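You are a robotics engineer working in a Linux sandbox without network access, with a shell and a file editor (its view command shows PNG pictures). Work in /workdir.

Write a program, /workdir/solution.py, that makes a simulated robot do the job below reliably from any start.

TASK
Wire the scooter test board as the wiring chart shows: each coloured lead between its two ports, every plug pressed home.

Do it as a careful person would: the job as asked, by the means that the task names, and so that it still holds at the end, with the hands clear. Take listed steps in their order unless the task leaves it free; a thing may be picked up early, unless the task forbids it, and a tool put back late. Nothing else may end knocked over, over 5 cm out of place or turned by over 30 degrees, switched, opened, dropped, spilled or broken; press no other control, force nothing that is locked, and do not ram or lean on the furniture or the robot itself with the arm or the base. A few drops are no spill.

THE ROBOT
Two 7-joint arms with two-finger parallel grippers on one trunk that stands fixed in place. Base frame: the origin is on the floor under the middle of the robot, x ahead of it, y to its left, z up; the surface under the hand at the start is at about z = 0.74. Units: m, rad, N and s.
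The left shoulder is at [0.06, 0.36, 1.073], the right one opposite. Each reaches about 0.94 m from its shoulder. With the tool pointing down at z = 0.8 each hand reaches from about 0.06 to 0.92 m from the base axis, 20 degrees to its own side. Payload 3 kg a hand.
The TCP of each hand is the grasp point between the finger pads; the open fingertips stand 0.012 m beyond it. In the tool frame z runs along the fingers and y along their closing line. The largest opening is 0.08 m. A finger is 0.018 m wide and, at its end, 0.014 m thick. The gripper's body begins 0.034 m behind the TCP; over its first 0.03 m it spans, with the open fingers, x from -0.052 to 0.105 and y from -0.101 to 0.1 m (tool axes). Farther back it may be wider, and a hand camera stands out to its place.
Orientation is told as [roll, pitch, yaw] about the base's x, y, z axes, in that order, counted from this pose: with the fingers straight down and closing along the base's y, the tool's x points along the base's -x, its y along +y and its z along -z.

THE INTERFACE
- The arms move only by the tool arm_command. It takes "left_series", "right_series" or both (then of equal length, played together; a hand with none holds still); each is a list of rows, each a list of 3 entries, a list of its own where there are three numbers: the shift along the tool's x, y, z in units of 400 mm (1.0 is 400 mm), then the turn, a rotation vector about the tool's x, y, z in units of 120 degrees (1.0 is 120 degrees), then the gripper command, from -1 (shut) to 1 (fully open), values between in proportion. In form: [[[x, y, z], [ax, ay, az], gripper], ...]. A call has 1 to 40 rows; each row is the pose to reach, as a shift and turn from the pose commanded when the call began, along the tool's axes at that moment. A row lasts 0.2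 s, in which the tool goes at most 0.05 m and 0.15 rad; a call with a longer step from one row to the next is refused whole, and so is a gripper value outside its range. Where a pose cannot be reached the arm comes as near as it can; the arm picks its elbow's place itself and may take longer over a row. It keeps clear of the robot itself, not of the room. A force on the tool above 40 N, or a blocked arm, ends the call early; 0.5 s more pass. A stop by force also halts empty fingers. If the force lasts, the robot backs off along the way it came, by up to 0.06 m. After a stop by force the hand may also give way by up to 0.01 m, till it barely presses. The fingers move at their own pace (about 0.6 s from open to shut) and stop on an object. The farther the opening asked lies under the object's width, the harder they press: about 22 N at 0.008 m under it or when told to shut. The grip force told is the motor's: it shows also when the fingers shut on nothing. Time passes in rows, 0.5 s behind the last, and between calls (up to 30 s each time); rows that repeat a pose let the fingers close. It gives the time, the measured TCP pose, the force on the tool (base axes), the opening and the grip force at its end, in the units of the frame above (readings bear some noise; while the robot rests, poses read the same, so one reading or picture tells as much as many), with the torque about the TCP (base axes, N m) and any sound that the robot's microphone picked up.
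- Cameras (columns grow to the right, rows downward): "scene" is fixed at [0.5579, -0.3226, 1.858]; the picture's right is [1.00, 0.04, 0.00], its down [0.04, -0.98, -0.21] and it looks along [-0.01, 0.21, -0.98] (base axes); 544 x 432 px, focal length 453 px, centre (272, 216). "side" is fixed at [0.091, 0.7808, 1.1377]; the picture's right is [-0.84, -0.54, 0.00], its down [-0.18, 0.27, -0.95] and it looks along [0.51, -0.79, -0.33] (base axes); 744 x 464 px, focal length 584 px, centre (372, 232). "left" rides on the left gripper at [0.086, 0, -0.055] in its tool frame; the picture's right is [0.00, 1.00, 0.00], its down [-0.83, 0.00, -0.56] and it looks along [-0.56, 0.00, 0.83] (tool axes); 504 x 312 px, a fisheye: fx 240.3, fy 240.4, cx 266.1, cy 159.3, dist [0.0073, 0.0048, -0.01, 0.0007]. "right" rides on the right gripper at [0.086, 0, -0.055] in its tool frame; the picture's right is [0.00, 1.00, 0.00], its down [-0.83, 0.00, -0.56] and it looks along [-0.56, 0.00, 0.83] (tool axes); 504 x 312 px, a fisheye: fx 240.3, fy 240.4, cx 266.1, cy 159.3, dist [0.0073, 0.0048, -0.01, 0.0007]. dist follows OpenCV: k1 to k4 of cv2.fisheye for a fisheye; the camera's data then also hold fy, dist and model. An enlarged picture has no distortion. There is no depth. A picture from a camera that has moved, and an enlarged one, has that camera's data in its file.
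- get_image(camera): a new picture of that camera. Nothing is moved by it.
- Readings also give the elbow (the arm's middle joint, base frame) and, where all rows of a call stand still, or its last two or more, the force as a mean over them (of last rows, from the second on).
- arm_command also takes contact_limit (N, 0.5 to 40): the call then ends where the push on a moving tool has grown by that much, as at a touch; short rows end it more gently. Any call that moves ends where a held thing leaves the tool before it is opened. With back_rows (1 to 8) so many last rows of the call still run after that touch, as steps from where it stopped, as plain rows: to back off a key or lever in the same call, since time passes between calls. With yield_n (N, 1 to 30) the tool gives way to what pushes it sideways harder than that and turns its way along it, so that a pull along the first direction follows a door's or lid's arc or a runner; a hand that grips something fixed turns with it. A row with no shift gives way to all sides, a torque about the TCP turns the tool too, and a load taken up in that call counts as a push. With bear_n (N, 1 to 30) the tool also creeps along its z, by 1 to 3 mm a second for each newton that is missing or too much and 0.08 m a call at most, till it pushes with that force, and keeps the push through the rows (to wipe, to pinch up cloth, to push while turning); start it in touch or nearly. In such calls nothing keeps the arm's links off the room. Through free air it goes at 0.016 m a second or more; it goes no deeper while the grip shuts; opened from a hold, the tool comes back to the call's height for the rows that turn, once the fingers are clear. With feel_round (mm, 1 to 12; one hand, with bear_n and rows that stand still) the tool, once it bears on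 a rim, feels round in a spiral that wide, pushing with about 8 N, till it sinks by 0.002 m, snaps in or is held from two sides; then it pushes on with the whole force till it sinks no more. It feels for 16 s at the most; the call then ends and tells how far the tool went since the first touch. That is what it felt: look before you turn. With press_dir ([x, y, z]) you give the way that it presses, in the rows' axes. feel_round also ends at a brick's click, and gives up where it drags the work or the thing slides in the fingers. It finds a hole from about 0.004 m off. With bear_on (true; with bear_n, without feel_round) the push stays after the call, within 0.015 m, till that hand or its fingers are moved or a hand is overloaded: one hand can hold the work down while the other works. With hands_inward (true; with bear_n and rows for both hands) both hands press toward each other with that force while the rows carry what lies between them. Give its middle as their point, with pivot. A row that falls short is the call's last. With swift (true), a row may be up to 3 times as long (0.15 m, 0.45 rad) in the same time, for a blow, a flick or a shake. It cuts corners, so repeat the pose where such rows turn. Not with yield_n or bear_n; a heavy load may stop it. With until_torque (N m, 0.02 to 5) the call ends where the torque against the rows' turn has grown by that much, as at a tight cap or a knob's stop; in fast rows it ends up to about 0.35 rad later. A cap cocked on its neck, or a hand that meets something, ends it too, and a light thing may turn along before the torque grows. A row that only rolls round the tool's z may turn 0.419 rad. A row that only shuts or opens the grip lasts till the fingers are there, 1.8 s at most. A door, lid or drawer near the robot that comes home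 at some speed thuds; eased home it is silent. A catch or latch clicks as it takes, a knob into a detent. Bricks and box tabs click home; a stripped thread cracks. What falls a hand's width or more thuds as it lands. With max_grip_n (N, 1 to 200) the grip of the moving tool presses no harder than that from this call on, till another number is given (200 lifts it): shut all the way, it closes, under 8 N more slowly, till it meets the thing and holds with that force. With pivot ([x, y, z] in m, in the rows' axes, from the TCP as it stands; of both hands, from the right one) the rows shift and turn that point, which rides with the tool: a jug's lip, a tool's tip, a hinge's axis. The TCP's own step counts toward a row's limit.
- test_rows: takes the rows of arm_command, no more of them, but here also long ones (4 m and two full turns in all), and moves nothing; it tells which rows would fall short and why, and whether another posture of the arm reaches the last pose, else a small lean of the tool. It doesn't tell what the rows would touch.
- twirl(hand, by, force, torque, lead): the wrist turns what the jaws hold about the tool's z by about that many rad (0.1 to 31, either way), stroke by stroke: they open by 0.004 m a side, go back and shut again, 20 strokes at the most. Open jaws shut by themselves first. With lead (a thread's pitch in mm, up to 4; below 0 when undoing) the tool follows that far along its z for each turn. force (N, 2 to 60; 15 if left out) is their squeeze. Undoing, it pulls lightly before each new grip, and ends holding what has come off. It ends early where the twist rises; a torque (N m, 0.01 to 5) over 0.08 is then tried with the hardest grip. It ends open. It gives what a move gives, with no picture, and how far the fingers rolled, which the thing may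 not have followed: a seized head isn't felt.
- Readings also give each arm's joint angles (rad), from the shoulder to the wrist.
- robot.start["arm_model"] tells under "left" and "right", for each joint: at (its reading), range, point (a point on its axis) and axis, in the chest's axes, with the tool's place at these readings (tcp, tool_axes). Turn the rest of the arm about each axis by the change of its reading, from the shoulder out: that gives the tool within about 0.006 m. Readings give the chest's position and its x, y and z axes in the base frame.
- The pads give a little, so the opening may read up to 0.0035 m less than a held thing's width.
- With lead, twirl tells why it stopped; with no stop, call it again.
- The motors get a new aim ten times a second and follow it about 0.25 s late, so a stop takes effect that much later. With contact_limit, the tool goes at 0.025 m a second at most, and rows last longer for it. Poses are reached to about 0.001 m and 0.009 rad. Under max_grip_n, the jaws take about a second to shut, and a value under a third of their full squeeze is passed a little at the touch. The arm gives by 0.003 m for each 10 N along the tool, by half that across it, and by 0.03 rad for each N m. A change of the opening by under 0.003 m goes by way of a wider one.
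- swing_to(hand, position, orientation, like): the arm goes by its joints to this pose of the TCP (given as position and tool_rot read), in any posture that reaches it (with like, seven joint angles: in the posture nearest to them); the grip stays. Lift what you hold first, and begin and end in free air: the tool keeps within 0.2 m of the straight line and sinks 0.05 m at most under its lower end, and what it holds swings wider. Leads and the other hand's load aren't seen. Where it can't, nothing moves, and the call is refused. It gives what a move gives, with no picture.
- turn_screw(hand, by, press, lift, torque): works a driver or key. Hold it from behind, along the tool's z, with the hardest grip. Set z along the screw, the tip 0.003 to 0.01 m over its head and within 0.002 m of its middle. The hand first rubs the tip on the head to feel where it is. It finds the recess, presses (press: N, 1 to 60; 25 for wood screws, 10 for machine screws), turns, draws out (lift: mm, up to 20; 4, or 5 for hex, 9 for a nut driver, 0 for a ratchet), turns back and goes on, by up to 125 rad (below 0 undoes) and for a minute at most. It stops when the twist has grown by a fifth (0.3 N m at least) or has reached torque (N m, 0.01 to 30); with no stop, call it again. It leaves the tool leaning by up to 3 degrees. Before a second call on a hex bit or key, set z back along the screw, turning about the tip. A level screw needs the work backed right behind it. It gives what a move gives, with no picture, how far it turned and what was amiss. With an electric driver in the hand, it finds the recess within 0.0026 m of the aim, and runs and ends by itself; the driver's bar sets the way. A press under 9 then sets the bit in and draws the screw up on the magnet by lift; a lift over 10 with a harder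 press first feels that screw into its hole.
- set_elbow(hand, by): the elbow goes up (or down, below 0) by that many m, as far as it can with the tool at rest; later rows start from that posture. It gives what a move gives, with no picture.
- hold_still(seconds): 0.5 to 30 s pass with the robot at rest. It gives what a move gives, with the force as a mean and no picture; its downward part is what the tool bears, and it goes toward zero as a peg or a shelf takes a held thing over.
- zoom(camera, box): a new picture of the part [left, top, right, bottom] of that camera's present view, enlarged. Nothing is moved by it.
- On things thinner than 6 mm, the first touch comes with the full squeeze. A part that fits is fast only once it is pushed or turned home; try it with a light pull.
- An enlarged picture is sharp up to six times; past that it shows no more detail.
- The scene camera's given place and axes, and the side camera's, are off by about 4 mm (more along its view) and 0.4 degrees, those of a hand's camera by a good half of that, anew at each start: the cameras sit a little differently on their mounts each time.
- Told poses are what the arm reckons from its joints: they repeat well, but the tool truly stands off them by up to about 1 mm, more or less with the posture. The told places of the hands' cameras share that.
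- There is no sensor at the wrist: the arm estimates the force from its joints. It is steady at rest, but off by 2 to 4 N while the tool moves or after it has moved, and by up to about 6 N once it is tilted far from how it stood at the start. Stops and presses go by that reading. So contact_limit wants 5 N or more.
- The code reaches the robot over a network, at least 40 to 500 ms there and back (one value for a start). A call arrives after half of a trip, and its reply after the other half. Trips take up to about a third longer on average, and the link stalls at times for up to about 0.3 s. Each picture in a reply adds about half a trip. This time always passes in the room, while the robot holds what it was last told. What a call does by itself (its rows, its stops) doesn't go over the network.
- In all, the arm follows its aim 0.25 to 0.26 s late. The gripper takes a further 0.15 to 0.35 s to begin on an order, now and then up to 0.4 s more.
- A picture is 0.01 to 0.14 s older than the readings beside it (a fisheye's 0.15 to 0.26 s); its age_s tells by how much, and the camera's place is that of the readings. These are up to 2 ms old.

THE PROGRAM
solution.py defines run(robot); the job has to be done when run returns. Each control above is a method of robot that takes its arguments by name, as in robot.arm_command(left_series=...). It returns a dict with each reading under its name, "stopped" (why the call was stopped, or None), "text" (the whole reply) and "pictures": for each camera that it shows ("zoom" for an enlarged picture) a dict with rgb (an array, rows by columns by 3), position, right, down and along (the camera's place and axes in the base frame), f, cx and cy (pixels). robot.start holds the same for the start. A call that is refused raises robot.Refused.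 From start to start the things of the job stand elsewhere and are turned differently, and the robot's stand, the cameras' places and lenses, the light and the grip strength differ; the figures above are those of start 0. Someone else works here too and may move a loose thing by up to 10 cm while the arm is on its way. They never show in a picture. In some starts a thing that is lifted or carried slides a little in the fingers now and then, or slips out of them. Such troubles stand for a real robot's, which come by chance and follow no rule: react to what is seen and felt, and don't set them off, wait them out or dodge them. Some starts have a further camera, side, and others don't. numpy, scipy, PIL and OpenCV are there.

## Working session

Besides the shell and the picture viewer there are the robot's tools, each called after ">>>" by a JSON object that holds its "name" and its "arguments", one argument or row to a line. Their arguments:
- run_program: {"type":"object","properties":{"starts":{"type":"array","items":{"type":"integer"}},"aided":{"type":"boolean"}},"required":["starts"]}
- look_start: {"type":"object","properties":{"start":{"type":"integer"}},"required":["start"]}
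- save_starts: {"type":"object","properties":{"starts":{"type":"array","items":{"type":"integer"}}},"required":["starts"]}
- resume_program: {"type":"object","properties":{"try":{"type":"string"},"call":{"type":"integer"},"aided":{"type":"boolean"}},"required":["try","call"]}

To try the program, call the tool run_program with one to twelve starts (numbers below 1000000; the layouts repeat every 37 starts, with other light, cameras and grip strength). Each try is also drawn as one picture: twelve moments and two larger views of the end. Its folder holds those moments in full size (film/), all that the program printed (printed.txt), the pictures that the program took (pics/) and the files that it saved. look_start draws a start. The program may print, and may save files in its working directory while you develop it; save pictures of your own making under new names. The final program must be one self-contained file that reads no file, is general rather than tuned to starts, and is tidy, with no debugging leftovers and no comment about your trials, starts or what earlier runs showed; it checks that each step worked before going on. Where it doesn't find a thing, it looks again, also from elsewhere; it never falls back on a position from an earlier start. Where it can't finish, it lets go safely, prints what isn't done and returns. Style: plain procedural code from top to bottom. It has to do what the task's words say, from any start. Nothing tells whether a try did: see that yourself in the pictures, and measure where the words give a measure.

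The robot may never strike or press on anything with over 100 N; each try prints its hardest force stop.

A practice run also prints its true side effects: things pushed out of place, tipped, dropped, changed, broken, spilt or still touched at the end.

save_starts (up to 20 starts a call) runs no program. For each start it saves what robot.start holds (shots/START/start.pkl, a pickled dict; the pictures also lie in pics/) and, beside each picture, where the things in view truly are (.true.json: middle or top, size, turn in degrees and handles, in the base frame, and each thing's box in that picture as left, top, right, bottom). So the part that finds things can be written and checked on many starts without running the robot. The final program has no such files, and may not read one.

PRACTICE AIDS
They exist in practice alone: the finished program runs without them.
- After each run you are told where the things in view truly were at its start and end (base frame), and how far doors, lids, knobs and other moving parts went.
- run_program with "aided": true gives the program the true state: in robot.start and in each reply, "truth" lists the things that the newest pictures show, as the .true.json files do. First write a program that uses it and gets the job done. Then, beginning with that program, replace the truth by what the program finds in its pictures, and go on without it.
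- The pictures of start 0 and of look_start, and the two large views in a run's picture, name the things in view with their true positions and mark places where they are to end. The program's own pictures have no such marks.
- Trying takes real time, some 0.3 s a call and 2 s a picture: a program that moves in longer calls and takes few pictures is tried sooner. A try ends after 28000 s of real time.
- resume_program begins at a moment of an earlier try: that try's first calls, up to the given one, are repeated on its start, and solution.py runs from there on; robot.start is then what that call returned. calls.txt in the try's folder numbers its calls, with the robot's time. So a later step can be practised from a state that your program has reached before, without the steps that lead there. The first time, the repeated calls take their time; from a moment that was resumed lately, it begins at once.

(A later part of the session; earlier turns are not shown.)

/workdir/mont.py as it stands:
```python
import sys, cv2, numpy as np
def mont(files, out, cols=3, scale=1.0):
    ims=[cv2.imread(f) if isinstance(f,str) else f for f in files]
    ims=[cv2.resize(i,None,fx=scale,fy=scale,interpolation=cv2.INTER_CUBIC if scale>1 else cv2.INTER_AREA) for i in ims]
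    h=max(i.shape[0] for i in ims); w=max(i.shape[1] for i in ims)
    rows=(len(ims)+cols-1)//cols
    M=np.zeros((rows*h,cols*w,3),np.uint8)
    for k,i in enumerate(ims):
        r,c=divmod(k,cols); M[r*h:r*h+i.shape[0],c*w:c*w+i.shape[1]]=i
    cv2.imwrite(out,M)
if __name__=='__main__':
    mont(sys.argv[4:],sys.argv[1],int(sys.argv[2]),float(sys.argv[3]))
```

```bash
cd /workdir && ls . dev runs && cat util.py dev/lib0.py
```

```text
.:
ba.py
ba0.pkl
boards.pkl
dev
gb.py
k2.py
kin.py
last.sh
mont.py
pics
runs
shots
solution.py
start0
util.py
v

dev:
e1.py
lib0.py

runs:
003_start0
004_start0
005_start0
006_start0
007_start0
008_start0
import json, cv2, numpy as np
np.set_printoptions(precision=4,suppress=True,linewidth=200)
def load(f):
    f=f[:-4] if f.endswith('.png') else f
    c=json.load(open(f+'.json'))
    for k in ('position','right','down','along','dist'):
        if k in c: c[k]=np.array(c[k],float)
    c['rgb']=cv2.imread(f+'.png')[:,:,::-1].copy()
    return c
def rays(c,uv):
    uv=np.atleast_2d(np.array(uv,float)); x=(uv[:,0]-c['cx'])/c['f']; y=(uv[:,1]-c['cy'])/c.get('fy',c['f'])
    if c.get('model')=='fisheye':
        td=np.hypot(x,y)+1e-12; th=td.copy(); k=c['dist']
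        for _ in range(8): th=td/(1+k[0]*th**2+k[1]*th**4+k[2]*th**6+k[3]*th**8)
        d=np.stack([np.sin(th)*x/td,np.sin(th)*y/td,np.cos(th)],-1)
    else: d=np.stack([x,y,np.ones_like(x)],-1)
    d=d@np.array([c['right'],c['down'],c['along']]); return d/np.linalg.norm(d,axis=1,keepdims=True)
def hit(c,uv,val,ax=2):
    d=rays(c,uv); return c['position']+d*((val-c['position'][ax])/d[:,ax])[:,None]
def proj(c,P):
    d=np.asarray(P,float)-c['position']; x,y,z=d@c['right'],d@c['down'],d@c['along']
    if c.get('model')=='fisheye':
        r=np.hypot(x,y)+1e-12; th=np.arctan2(r,z); k=c['dist']; td=th*(1+k[0]*th**2+k[1]*th**4+k[2]*th**6+k[3]*th**8)
        return np.stack([c['cx']+c['f']*td*x/r,c['cy']+c['fy']*td*y/r],-1)
    return np.stack([c['cx']+c['f']*x/z,c['cy']+c['f']*y/z],-1)
def tri(obs):
    A=np.zeros((3,3));b=np.zeros(3)
    for c,uv in obs:
        d=rays(c,uv)[0]; M=np.eye(3)-np.outer(d,d); A+=M; b+=M@c['position']
    return np.linalg.solve(A,b)
def ortho(c,o,u,v,w,h,res):
    a,b=np.meshgrid(np.arange(w)*res,np.arange(h)*res)
    P=np.array(o)+a[...,None]*np.array(u)+b[...,None]*np.array(v)
    m=proj(c,P).astype(np.float32)
    return cv2.remap(c['rgb'],m[...,0],m[...,1],cv2.INTER_LINEAR)
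import numpy as np, cv2, time
from scipy.spatial.transform import Rotation as Rot
np.set_printoptions(precision=4,suppress=True,linewidth=200)
R0=np.diag([-1.,1,-1])
def rot(rpy): return Rot.from_euler('xyz',rpy).as_matrix()@R0
def rpy(R): return Rot.from_matrix(R@R0).as_euler('xyz')
def frame(z,x):
    z=np.array(z,float); z/=np.linalg.norm(z); x=np.array(x,float); x-=z*(x@z); x/=np.linalg.norm(x)
    return np.column_stack([x,np.cross(z,x),z])
cur={}; G={}; RB=[None]; LAST=[None]
def init(robot):
    s=robot.start; RB[0]=robot; LAST[0]=s
    for h in ('left','right'):
        cur[h]=(np.array(s[h+'_position']),rot(s[h+'_tool_rot'])); G[h]=s[h+'_width'] if s[h+'_grip_force']<3 else 0
def show(h,r,tag=''):
    print(tag,'t',r['time'],h,'p',r[h+'_position'],'rot',r[h+'_tool_rot'],'F',r[h+'_force'],'w',r[h+'_width'],'g',r[h+'_grip_force'],'stop',r['stopped'],[l for l in r['text'].split('\n') if not l.startswith(('left','right','time','chest'))])
def move(h,p=None,R=None,w=None,n=1,hold=0,tag='',**kw):
    p0,Ra=cur[h]
    if p is None: p=p0
    if R is None: R=Ra
    if w is not None: G[h]=w
    g=float(np.clip(G[h]/0.04-1,-1,1))
    d=Ra.T@(np.array(p)-p0); rv=Rot.from_matrix(Ra.T@R).as_rotvec()
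    n=int(max(n,np.ceil(np.linalg.norm(d)/0.045),np.ceil(np.linalg.norm(rv)/0.14)))
    rows=[[list(d*k/n/0.4),list(rv*k/n/np.radians(120)),g] for k in range(1,n+1)]
    rows+=[rows[-1]]*hold
    r=RB[0].arm_command(**{h+'_series':rows},**kw)
    cur[h]=(np.array(p,float),R)
    if r['stopped'] or np.linalg.norm(np.array(r[h+'_position'])-p)>0.004: cur[h]=(np.array(r[h+'_position']),rot(r[h+'_tool_rot']))
    show(h,r,tag); LAST[0]=r
    return r
def swing(h,p,R,**kw):
    r=RB[0].swing_to(hand=h,position=[float(x) for x in p],orientation=[float(x) for x in rpy(R)],**kw)
    cur[h]=(np.array(p,float),R); show(h,r,'swing'); print(r[h+'_joint angles']); LAST[0]=r
    return r
def proj(c,P):
    d=np.atleast_2d(P)-c['position']; x,y,z=d@c['right'],d@c['down'],d@c['along']
    if c.get('model')=='fisheye':
        r=np.hypot(x,y)+1e-12; th=np.arctan2(r,z); k=c['dist']; td=th*(1+k[0]*th**2+k[1]*th**4+k[2]*th**6+k[3]*th**8)
        return np.stack([c['cx']+c['f']*td*x/r,c['cy']+c['fy']*td*y/r],-1)
    return np.stack([c['cx']+c['f']*x/z,c['cy']+c['f']*y/z],-1)
CAM0={'left':dict(f=240.3,fy=240.4,cx=266.1,cy=159.3,dist=[0.0073,0.0048,-0.01,0.0007],model='fisheye',rgb=np.zeros((312,504))),'side':dict(position=np.array([0.091,0.7808,1.1377]),right=np.array([-0.8409,-0.5412,0]),down=np.array([-0.1767,0.2745,-0.9452]),along=np.array([0.5115,-0.7948,-0.3265]),f=584,cx=372,cy=232,rgb=np.zeros((464,744)))}; CAM0['right']=CAM0['left']
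def zoomat(cam,P,size):
    c=dict(CAM0[cam])
    if cam in ('left','right'):
        p,R=cur[cam]; c['position']=p+R@[0.086,0,-0.055]; c['right']=R@[0,1,0]; c['down']=R@[-0.827,0,-0.562]; c['along']=R@[-0.562,0,0.827]
    u,v=proj(c,np.array(P))[0]; h=size/2*c['f']/np.linalg.norm(np.array(P)-c['position'])
    H,W=c['rgb'].shape[:2]
    b=[int(max(0,u-h)),int(max(0,v-h)),int(min(W,u+h)),int(min(H,v+h))]
    try: return RB[0].zoom(camera=cam,box=b)['pictures']['zoom']
    except RB[0].Refused as e: print('zoom refused',b,e)
TC=np.column_stack([[0,1,0],[-0.827,0,-0.562],[-0.562,0,0.827]])
def look(cp,target,up=(0,0,1)):
    a=np.array(target,float)-cp;a/=np.linalg.norm(a); d=np.array(up,float); d-=a*(a@d); d/=np.linalg.norm(d)
    R=Rot.from_matrix(np.column_stack([np.cross(d,a),d,a])@TC.T).as_matrix(); return np.array(cp)-R@[0.086,0,-0.055],R
```

```bash
cd /workdir && cat gb.py ba.py kin.py k2.py dev/e1.py
```

```text
from util import *
import pickle
PORTS=np.array([(27,y) for y in (180.5,143.5,106.5,69.5,18.5,-18.5,-55.5,-92.5,-143.5,-180.5)]+[(-27,y) for y in (172.5,111.5,74.5,25.5,-11.5,-48.5,-100.5,-137.5)])/1000
def find(cs):
    res=0.002; o=np.array([0.3,-0.5]); R=0
    for c in cs:
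        im=ortho(c,[o[0],o[1],0.764],[1,0,0],[0,1,0],300,500,res); g=np.log(cv2.cvtColor(im,cv2.COLOR_RGB2GRAY).astype(np.float32)+8)
        a=cv2.GaussianBlur(g,(0,0),1.5); 
        ring=np.min([np.roll(a,(int(round(6.5*np.sin(t))),int(round(6.5*np.cos(t)))),(0,1)) for t in np.arange(8)*np.pi/4],0)
        R=np.maximum(R,np.clip(ring-a,0,0.5))
    best=(0,)
    for yaw in np.radians(np.arange(-25,25,0.5)):
        P=PORTS@np.array([[np.cos(yaw),np.sin(yaw)],[-np.sin(yaw),np.cos(yaw)]])
        S=sum(np.roll(R,(-int(round(y/res)),-int(round(x/res))),(0,1)) for x,y in P)
        j,i=np.unravel_index(S.argmax(),S.shape)
        if S.max()>best[0]: best=(S.max()/18*18,o[0]+i*res,o[1]+j*res,yaw)
    return best
if __name__=='__main__':
    import json,glob
    out={}
    for s in range(37):
        P=pickle.load(open(f'shots/{s}/start.pkl','rb'))
        b=max(find([P['pictures'][k]]) for k in P['pictures']); out[s]=b
        Rz=np.array([[np.cos(b[3]),-np.sin(b[3])],[np.sin(b[3]),np.cos(b[3])]])
        T={(t['name'],tuple(t['centre'])) for f in glob.glob(f'shots/{s}/pics/*.true.json') for t in json.load(open(f))['things']}
        L={n.split()[0]:((np.array(c[:2])-b[1:3])@Rz*1000).round().astype(int).tolist() for n,c in T if 'lead' in n}
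        print(s,'%.1f %.3f %.3f %.0f'%(b[0],b[1],b[2],np.degrees(b[3])),*[L.get(k) for k in ('orange','black','green')],np.round(P['left_position'],2).tolist(),np.round(P['right_position'],2).tolist(),np.round([P['left_tool_rot'][2],P['right_tool_rot'][2]],1))
    pickle.dump(out,open('boards.pkl','wb'))
from util import *
import glob,sys
from scipy.optimize import least_squares
from scipy.spatial.transform import Rotation as Rot
fs=sorted(glob.glob('runs/006*/pics/*zoom.png'))
def discs(c,z,o=(0.5,-0.3),res=0.0004,w=350,h=1200):
    im=ortho(c,[o[0],o[1],z],[1,0,0],[0,1,0],w,h,res); g=cv2.cvtColor(im,cv2.COLOR_RGB2GRAY).astype(np.float32)
    bg=cv2.morphologyEx(g,cv2.MORPH_CLOSE,np.ones((61,61))); m=(g<0.62*bg).astype(np.uint8)
    cs,_=cv2.findContours(m,cv2.RETR_LIST,cv2.CHAIN_APPROX_NONE); out=[]
    for k in cs:
        if len(k)<60: continue
        (x,y),(a,b),_=cv2.fitEllipse(k)
        if 0.013<a*res<0.019 and 0.013<b*res<0.019 and abs(cv2.contourArea(k)/(np.pi*a*b/4)-1)<0.03 and len(k)<3.1*b: out.append([o[0]+x*res,o[1]+y*res,z,(a+b+2)/2*res])
    return np.array(out)
c0=load(fs[0]); D=discs(c0,0.768); D=D[np.lexsort((-D[:,1],D[:,0]<0.57))]; print(D,len(D))
obs=[]
for i,f in enumerate(fs):
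    if i%8==7: continue
    c=load(f); d=discs(c,0.768)
    for p in d:
        j=np.argmin(np.linalg.norm(D[:,:2]-p[:2],axis=1))
        if np.linalg.norm(D[j,:2]-p[:2])<0.01: obs.append((i,j,c,proj(c,p[:3])))
def fix(c,q):
    A=np.column_stack([c['right'],c['down'],c['along']]); B=A@Rot.from_rotvec(q[3:6]).as_matrix()
    return dict(c,position=c['position']+A@q[:3],right=B[:,0],down=B[:,1],along=B[:,2],f=c['f']*(1+q[6]))
def res(x):
    P=x[:36].reshape(18,2); r=[]
    for i,j,c,uv in obs:
        r.append(hit(fix(c,x[37+7*(i//8):]),uv,x[36])[0,:2]-P[j])
    return np.r_[np.ravel(r)*1000/0.3,x[37:]/np.tile([.003]*3+[.005]*3+[.005],2)]
x=least_squares(res,np.r_[D[:,:2].ravel(),0.768,np.zeros(14)],x_scale=0.001).x
print('z',x[36]);print(x[37:].reshape(2,7)); r=res(x)[:-14].reshape(-1,2)*0.3
I=np.array([o[0] for o in obs])
for i in sorted(set(I)): print(i,(I==i).sum(),r[I==i].mean(0).round(2),r[I==i].std(0).round(2))
P=x[:36].reshape(18,2); u=P[0]-P[9]; u/=np.linalg.norm(u); v=np.array([u[1],-u[0]]); o=(P[0]+P[9])/2
print(o,u); print(((P-o)@np.array([v,u]).T*1000).round(1).T)
c=fix(c0,x[37:]); im=ortho(c,np.r_[o-0.17*v+0.22*u,x[36]],np.r_[-u,0],np.r_[v,0],880,600,0.0005)[::-1]
cv2.imwrite('v/a.png',im[:,:,::-1])
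import pickle; pickle.dump((x,P),open('ba0.pkl','wb'))
import pickle, numpy as np
from scipy.spatial.transform import Rotation as Rot
from scipy.optimize import least_squares
np.set_printoptions(precision=3,suppress=True,linewidth=200)
M=pickle.load(open('shots/0/start.pkl','rb'))['arm_model']
def fk(h,q,full=False):
    m=M[h]; R=np.eye(3); t=np.zeros(3); pts=[]
    for a,p,d in zip(m['axis'],m['point'],np.array(q)-m['at']):
        pts.append(R@p+t+[0,0,1.073]); r=Rot.from_rotvec(np.array(a)*d).as_matrix(); t=t+R@(p-r@p); R=R@r
    P=R@m['tcp']+t+[0,0,1.073]; T=R@np.array(m['tool_axes']).T
    return (P,T,np.array(pts)) if full else (P,T)
def ik(h,p,R,q0):
    lo,hi=np.array(M[h]['range']).T; mid=(lo+hi)/2
    def f(q):
        P,T=fk(h,q); return np.r_[(P-p)*10,Rot.from_matrix(T@R.T).as_rotvec()*2,0.02*(q-q0),0.02*q[2]]
    s=least_squares(f,np.clip(q0,lo+1e-3,hi-1e-3),bounds=(lo,hi)); return s.x,np.linalg.norm(s.fun[:6]),np.minimum(s.x-lo,hi-s.x).min()
def frame(z,x):
    z=np.array(z,float); z/=np.linalg.norm(z); x=np.array(x,float); x-=z*(x@z); x/=np.linalg.norm(x)
    return np.column_stack([x,np.cross(z,x),z])
if __name__=='__main__':
    for X,Y in [(0.5,0.3),(0.5,0.0),(0.66,0.3),(0.66,-0.15)]:
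      for az in (60,90,110):
        u=np.array([np.cos(np.radians(az)),np.sin(np.radians(az)),0]); t=np.radians(50); Z=np.array([0,0,1.])
        p=np.array([X,Y,0.92]); d=u*np.sin(t)-Z*np.cos(t); zb=-u*np.cos(t)-Z*np.sin(t)
        print(X,Y,az)
        for n,h,R,q7 in [('B','left',frame(zb,d),-1.5),('A out','right',frame(d,zb),-1.),('A in+','right',frame(d,-zb),1.8),('A in-','right',frame(d,-zb),-3.2)]:
            q,e,m=ik(h,p,R,np.array([0.3,0.1,0,2.2,0,0.8,q7])); print('   ',n,q,round(e,3),round(m,2))
from kin import *
R0=np.diag([-1.,1,-1])
def tool(y,p): return Rot.from_euler('ZY',[y,p],degrees=True).as_matrix()@R0
def t(n,h,p,y,pt):
    q,e,m=ik(h,np.array(p),tool(y,pt),np.array([0.3,0.1,0,2.2,0,0.8,0.3+np.radians(y)])); P,T,pts=fk(h,q,True)
    print('%-8s'%n,p,y,pt,q.round(2),'err %.3f marg %.2f'%(e,m),'wrist',pts[4].round(2),'elb',pts[3].round(2))
for X in (0.52,0.685):
    for Y in (0.0,-0.07,-0.12): t('insert','left',[round(X+0.027,3),Y,0.787],0,0)
    t('above','left',[round(X+0.027,3),-0.07,0.92],0,0)
    t('hang','left',[X,0.15,1.19],-90,0)
    t('catch','left',[X,-0.07,0.955],-90,-90)
    t('catch','left',[X,-0.07,0.955],-90,-105)
    t('catch','left',[X,-0.07,0.955],-110,-90)
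    t('look','left',[X,0.05,1.0],-90,-20)
    for Y in (0,0.2,-0.2):
      z=1.08 if Y==0 else 0.9
      t('present','left',[X,Y,z],-90,-45)
      t('take','left',[X,abs(Y)+0.05,z+0.04],90,52)
Z=np.array([0,0,1.])
def run(robot):
    init(robot); t0=time.time()
    B,A='left','right'
    p,R=look([0.56,0.36,0.86],[0.548,0.10,0.79])
    move(B,[0.55,0.42,1.0],cur[B][1])
    P=np.array([0.548-0.0002,-0.0704+0.1725,0.764])
    move(A,[0.55,0.25,0.93],rot([0,0,-0.8]))
    move(A,P+[0,0,0.12],R0)
    move(B,[0.45,0.45,1.0],R0)
    move(A,P+[0,0,0.037],R0,hold=2)
    zoomat(A,P+[0,0,0.01],0.06)
    zoomat('side',P+[0.05,0,0.03],0.3)
    for h in np.arange(0.034,0.0185,-0.002):
        move(A,P+[0,0,h],R0,hold=3,tag='%.3f'%h)
    zoomat(A,P+[0,0,0.01],0.06)
    for h in np.arange(0.024,0.036,0.002):
        move(A,P+[0,0,h],R0,hold=3,tag='%.3f'%h)
    move(A,P+[0,0,0.037],R0,hold=2)
    move(A,P+[0.0015,0.0015,0.037],R0,hold=2)
    move(A,P+[0.0015,0.0015,0.018],R0,n=6,hold=2,contact_limit=25)
    zoomat(A,P+[0,0,0.01],0.06)
    move(A,w=0.022,hold=3)
    move(A,cur[A][0]+[0,0,0.15])
    zoomat('side',P+[0.05,0,0.03],0.3)
    robot.get_image(camera=A)
    print(time.time()-t0)
```

View /workdir/start0/pics/000_scene.png

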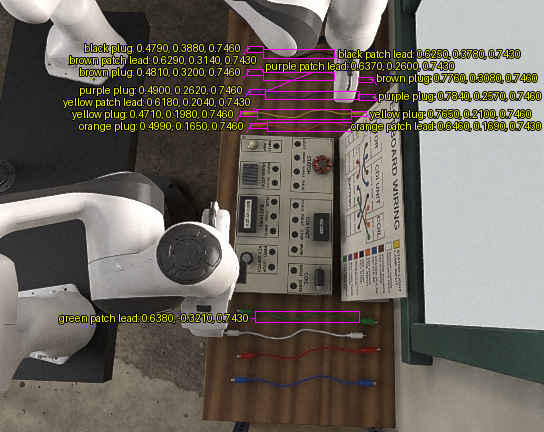

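View /workdir/start0/pics/000_side.png

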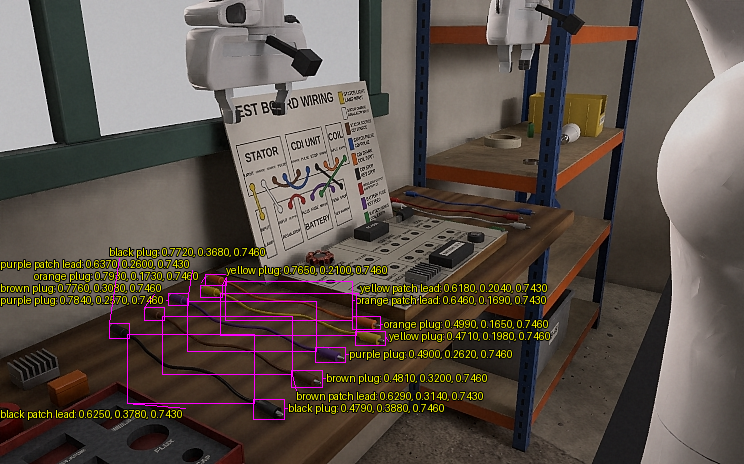

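```bash
cd /workdir && ls runs/007_start0 runs/007_start0/pics && cat runs/007_start0/calls.txt && cat runs/007_start0/printed.txt | cut -c1-260 && cat shots/0/pics/000_scene.true.json | head -c 2500
```

```text
runs/007_start0:
calls.txt
film
film.png
pics
printed.txt
solution.py

runs/007_start0/pics:
000_left.json
000_left.png
000_right.json
000_right.png
000_scene.json
000_scene.png
000_side.json
000_side.png
005_zoom.json
005_zoom.png
010_zoom.json
010_zoom.png
011_zoom.json
011_zoom.png
013_zoom.json
013_zoom.png
015_zoom.json
015_zoom.png
016_zoom.json
016_zoom.png
021_zoom.json
021_zoom.png
022_zoom.json
022_zoom.png
023_zoom.json
023_zoom.png
1 2.2 s arm_command
2 3.3 s arm_command
3 5.3 s arm_command
4 5.4 s zoom
5 6.7 s arm_command
6 10.1 s arm_command
7 12.7 s swing_to
8 12.8 s zoom
9 12.9 s zoom
10 14.4 s arm_command
11 14.5 s zoom
12 16.1 s arm_command
13 16.2 s zoom
14 16.3 s zoom
15 18.3 s arm_command
16 20.1 s arm_command
17 21.1 s arm_command
18 21.1 s zoom
19 21.5 s zoom
20 21.6 s zoom
 t 2.2 left p [0.4564, 0.1974, 0.8051] rot [0.002, -0.211, 0.032] F [2.1, -1.4, 0.6] w 0.0277 g 0.1 stop None []
 t 3.3 left p [0.4558, 0.1975, 0.7544] rot [0.002, -0.209, 0.032] F [1.1, -1.0, -0.3] w 0.0277 g 0.0 stop None []
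 t 5.3 left p [0.4558, 0.1975, 0.7545] rot [0.002, -0.209, 0.032] F [0.9, -1.4, -0.9] w 0.0119 g 21.8 stop None []
[-0.0003 -0.      0.0082] [ 0.9781  0.     -0.2079]
 t 6.7 left p [0.4559, 0.1985, 0.8547] rot [0.002, -0.209, 0.032] F [2.6, 0.7, -2.6] w 0.0119 g 22.2 stop None []
 t 10.1 left p [0.55, 0.3364, 0.9056] rot [0.0, -0.826, -1.569] F [0.5, -0.3, -2.5] w 0.0115 g 22.8 stop None []
swing t 12.7 right p [0.5499, 0.2484, 0.9577] rot [0.001, 0.956, -1.571] F [-0.9, -2.4, 0.7] w 0.0799 g 0.1 stop None []
[0.501, 0.7, 0.447, 1.607, 1.164, 0.398, 1.323]
 t 14.4 right p [0.5501, 0.2889, 0.9284] rot [0.003, 0.958, -1.569] F [0.0, -2.1, -0.6] w 0.04 g 0.0 stop None []
 t 16.1 right p [0.5499, 0.311, 0.9131] rot [0.003, 0.956, -1.569] F [-1.3, -1.9, 0.5] w 0.04 g 0.0 stop None []
 t 18.3 right p [0.5501, 0.3108, 0.9131] rot [0.003, 0.956, -1.569] F [-0.4, -1.7, 0.0] w 0.0122 g 21.8 stop None []
 t 20.1 left p [0.5499, 0.3365, 0.9054] rot [-0.002, -0.824, -1.567] F [1.7, -1.2, -1.7] w 0.0295 g 0.0 stop None []
 t 21.1 left p [0.5497, 0.3946, 0.9602] rot [0.0, -0.82, -1.569] F [0.8, 0.7, -3.9] w 0.0295 g 0.0 stop None []
47.47304964065552
{"time_s": 0.0, "things": [{"name": "orange patch lead", "centre": [0.646, 0.169, 0.743], "corners": [[0.52, 0.166, 0.746], [0.52, 0.166, 0.746], [0.772, 0.172, 0.746], [0.772, 0.172, 0.746]], "top_z": 0.746, "box": [267, 122, 351, 131]}, {"name": "orange plug", "centre": [0.499, 0.165, 0.746], "size": [0.013, 0.013, 0.045], "yaw": -88.0, "tilt": 90, "foot_top_z": [0.74, 0.753], "box": [250, 123, 267, 128]}, {"name": "orange plug", "centre": [0.793, 0.173, 0.746], "size": [0.013, 0.013, 0.045], "yaw": -88.0, "tilt": 90, "foot_top_z": [0.74, 0.753]}, {"name": "yellow patch lead", "centre": [0.618, 0.204, 0.743], "corners": [[0.492, 0.199, 0.746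], [0.492, 0.199, 0.746], [0.744, 0.209, 0.746], [0.744, 0.209, 0.746]], "top_z": 0.746, "box": [257, 109, 351, 119]}, {"name": "yellow plug", "centre": [0.471, 0.198, 0.746], "size": [0.013, 0.013, 0.045], "yaw": -88.0, "tilt": 90, "foot_top_z": [0.74, 0.753], "box": [240, 111, 257, 116]}, {"name": "yellow plug", "centre": [0.765, 0.21, 0.746], "size": [0.013, 0.013, 0.045], "yaw": -88.0, "tilt": 90, "foot_top_z": [0.74, 0.753], "box": [351, 111, 366, 116]}, {"name": "purple patch lead", "centre": [0.637, 0.26, 0.743], "corners": [[0.511, 0.262, 0.746], [0.511, 0.262, 0.746], [0.763, 0.257, 0.746], [0.763, 0.257, 0.746]], "top_z": 0.746, "box": [265, 91, 359, 99]}, {"name": "purple plug", "centre": [0.49, 0.262, 0.746], "size": [0.013, 0.013, 0.045], "yaw": -91.0, "tilt": 90, "foot_top_z": [0.74, 0.753], "box": [249, 89, 265, 94]}, {"name": "purple plug", "centre": [0.784, 0.257, 0.746], "size": [0.013, 0.013, 0.045], "yaw": -91.0, "tilt": 90, "foot_top_z": [0.74, 0.753], "box": [358, 94, 375, 100]}, {"name": "brown patch lead", "centre": [0.629, 0.314, 0.743], "corners": [[0.503, 0.319, 0.746], [0.503, 0.319, 0.746], [0.754, 0.309, 0.746], [0.754, 0.309, 0.746]], "top_z": 0.746, "box": [263, 72, 334, 80]}, {"name": "brown plug", "centre": [0.481, 0.32, 0.746], "size": [0.013, 0.013, 0.045], "yaw": -92.0, "tilt": 90, "foot_top_z": [0.74, 0.753], "box": [247, 69, 263, 75]}, {"name": "brown plug", "centre": [0.776, 0.308, 0.746], "size": [0.013, 0.013, 0.045], "yaw": -92.0, "tilt": 90, "foot_top_z": [0.74, 0.753], "box": [358, 77, 372, 82]}, {"name": "black patch lead", "centre": [0.625, 0.378, 0.743], "corners": [[0.5, 0.387, 0.746], [0.5, 0.387, 0.746], [0.751, 0.369, 0.746], [0.751, 0.369, 0.746]], "top_z": 0.746, "box": [263, 49, 334, 58]}, {"name": "black plug", "centre":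 [0.479, 0.388, 0.746], "size": [0.013, 0.0
```

```bash
cd /workdir && cat runs/007_start0/solution.py | tail -45; python3 mont.py v/a.png 3 0.9 runs/007_start0/pics/0{05,10,11,13,15,16,21,22,23}_zoom.png; python3 mont.py v/b.png 3 0.9 runs/008_start0/pics/*zoom.png; ls runs/008_start0/pics
```

```text
    if cam in ('left','right'):
        p,R=cur[cam]; c['position']=p+R@[0.086,0,-0.055]; c['right']=R@[0,1,0]; c['down']=R@[-0.827,0,-0.562]; c['along']=R@[-0.562,0,0.827]
    u,v=proj(c,np.array(P))[0]; h=size/2*c['f']/np.linalg.norm(np.array(P)-c['position'])
    H,W=c['rgb'].shape[:2]
    b=[int(max(0,u-h)),int(max(0,v-h)),int(min(W,u+h)),int(min(H,v+h))]
    try: return RB[0].zoom(camera=cam,box=b)['pictures']['zoom']
    except RB[0].Refused as e: print('zoom refused',b,e)
TC=np.column_stack([[0,1,0],[-0.827,0,-0.562],[-0.562,0,0.827]])
def look(cp,target,up=(0,0,1)):
    a=np.array(target,float)-cp;a/=np.linalg.norm(a); d=np.array(up,float); d-=a*(a@d); d/=np.linalg.norm(d)
    R=Rot.from_matrix(np.column_stack([np.cross(d,a),d,a])@TC.T).as_matrix(); return np.array(cp)-R@[0.086,0,-0.055],R
Z=np.array([0,0,1.])
def run(robot):
    init(robot); t0=time.time()
    B,A='left','right'
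    d=np.array([-1,-0.035,0]); d/=np.linalg.norm(d); a=np.radians(-12)
    S=np.array([0.471,0.198,0.7465])+d*0.013
    R=frame(d*np.sin(a)-Z*np.cos(a),d)
    q=S+[0,0,0.008]+d*0.002
    move(B,q+[0,0,0.05],R,w=0.028)
    move(B,q,R,n=3)
    move(B,w=0,hold=4)
    zoomat(B,q,0.07)
    Sl=R.T@(S-q); dl=R.T@d; print(Sl,dl)
    move(B,q+[0,0,0.1])
    t=np.radians(55); u=np.array([0,1.,0]); D=u*np.sin(t)-Z*np.cos(t); up=u*np.cos(t)+Z*np.sin(t)
    H=np.array([0.55,0.33,0.90])
    RB_=frame(D,up)@frame(dl,[0,0,-1]).T
    move(B,H-RB_@Sl,RB_)
    RA=frame(D,up)
    swing(A,H-D*0.10,RA)
    zoomat('side',H,0.4)
    zoomat(A,H,0.1)
    move(A,H-D*0.05,RA,w=0.04)
    zoomat(A,H,0.1)
    move(A,H-D*0.023,RA,n=3,hold=2)
    zoomat('side',H,0.3)
    zoomat(A,H,0.08)
    move(A,w=0,hold=4)
    move(B,w=0.03,hold=3)
    move(B,cur[B][0]-RB_[:,2]*0.08)
    zoomat(A,H,0.08)
    zoomat(B,H,0.08)
    zoomat('side',H,0.3)
    print(time.time()-t0)
029_zoom.json
029_zoom.png
030_zoom.json
030_zoom.png
041_zoom.json
041_zoom.png
053_zoom.json
053_zoom.png
057_zoom.json
057_zoom.png
058_right.json
058_right.png
```

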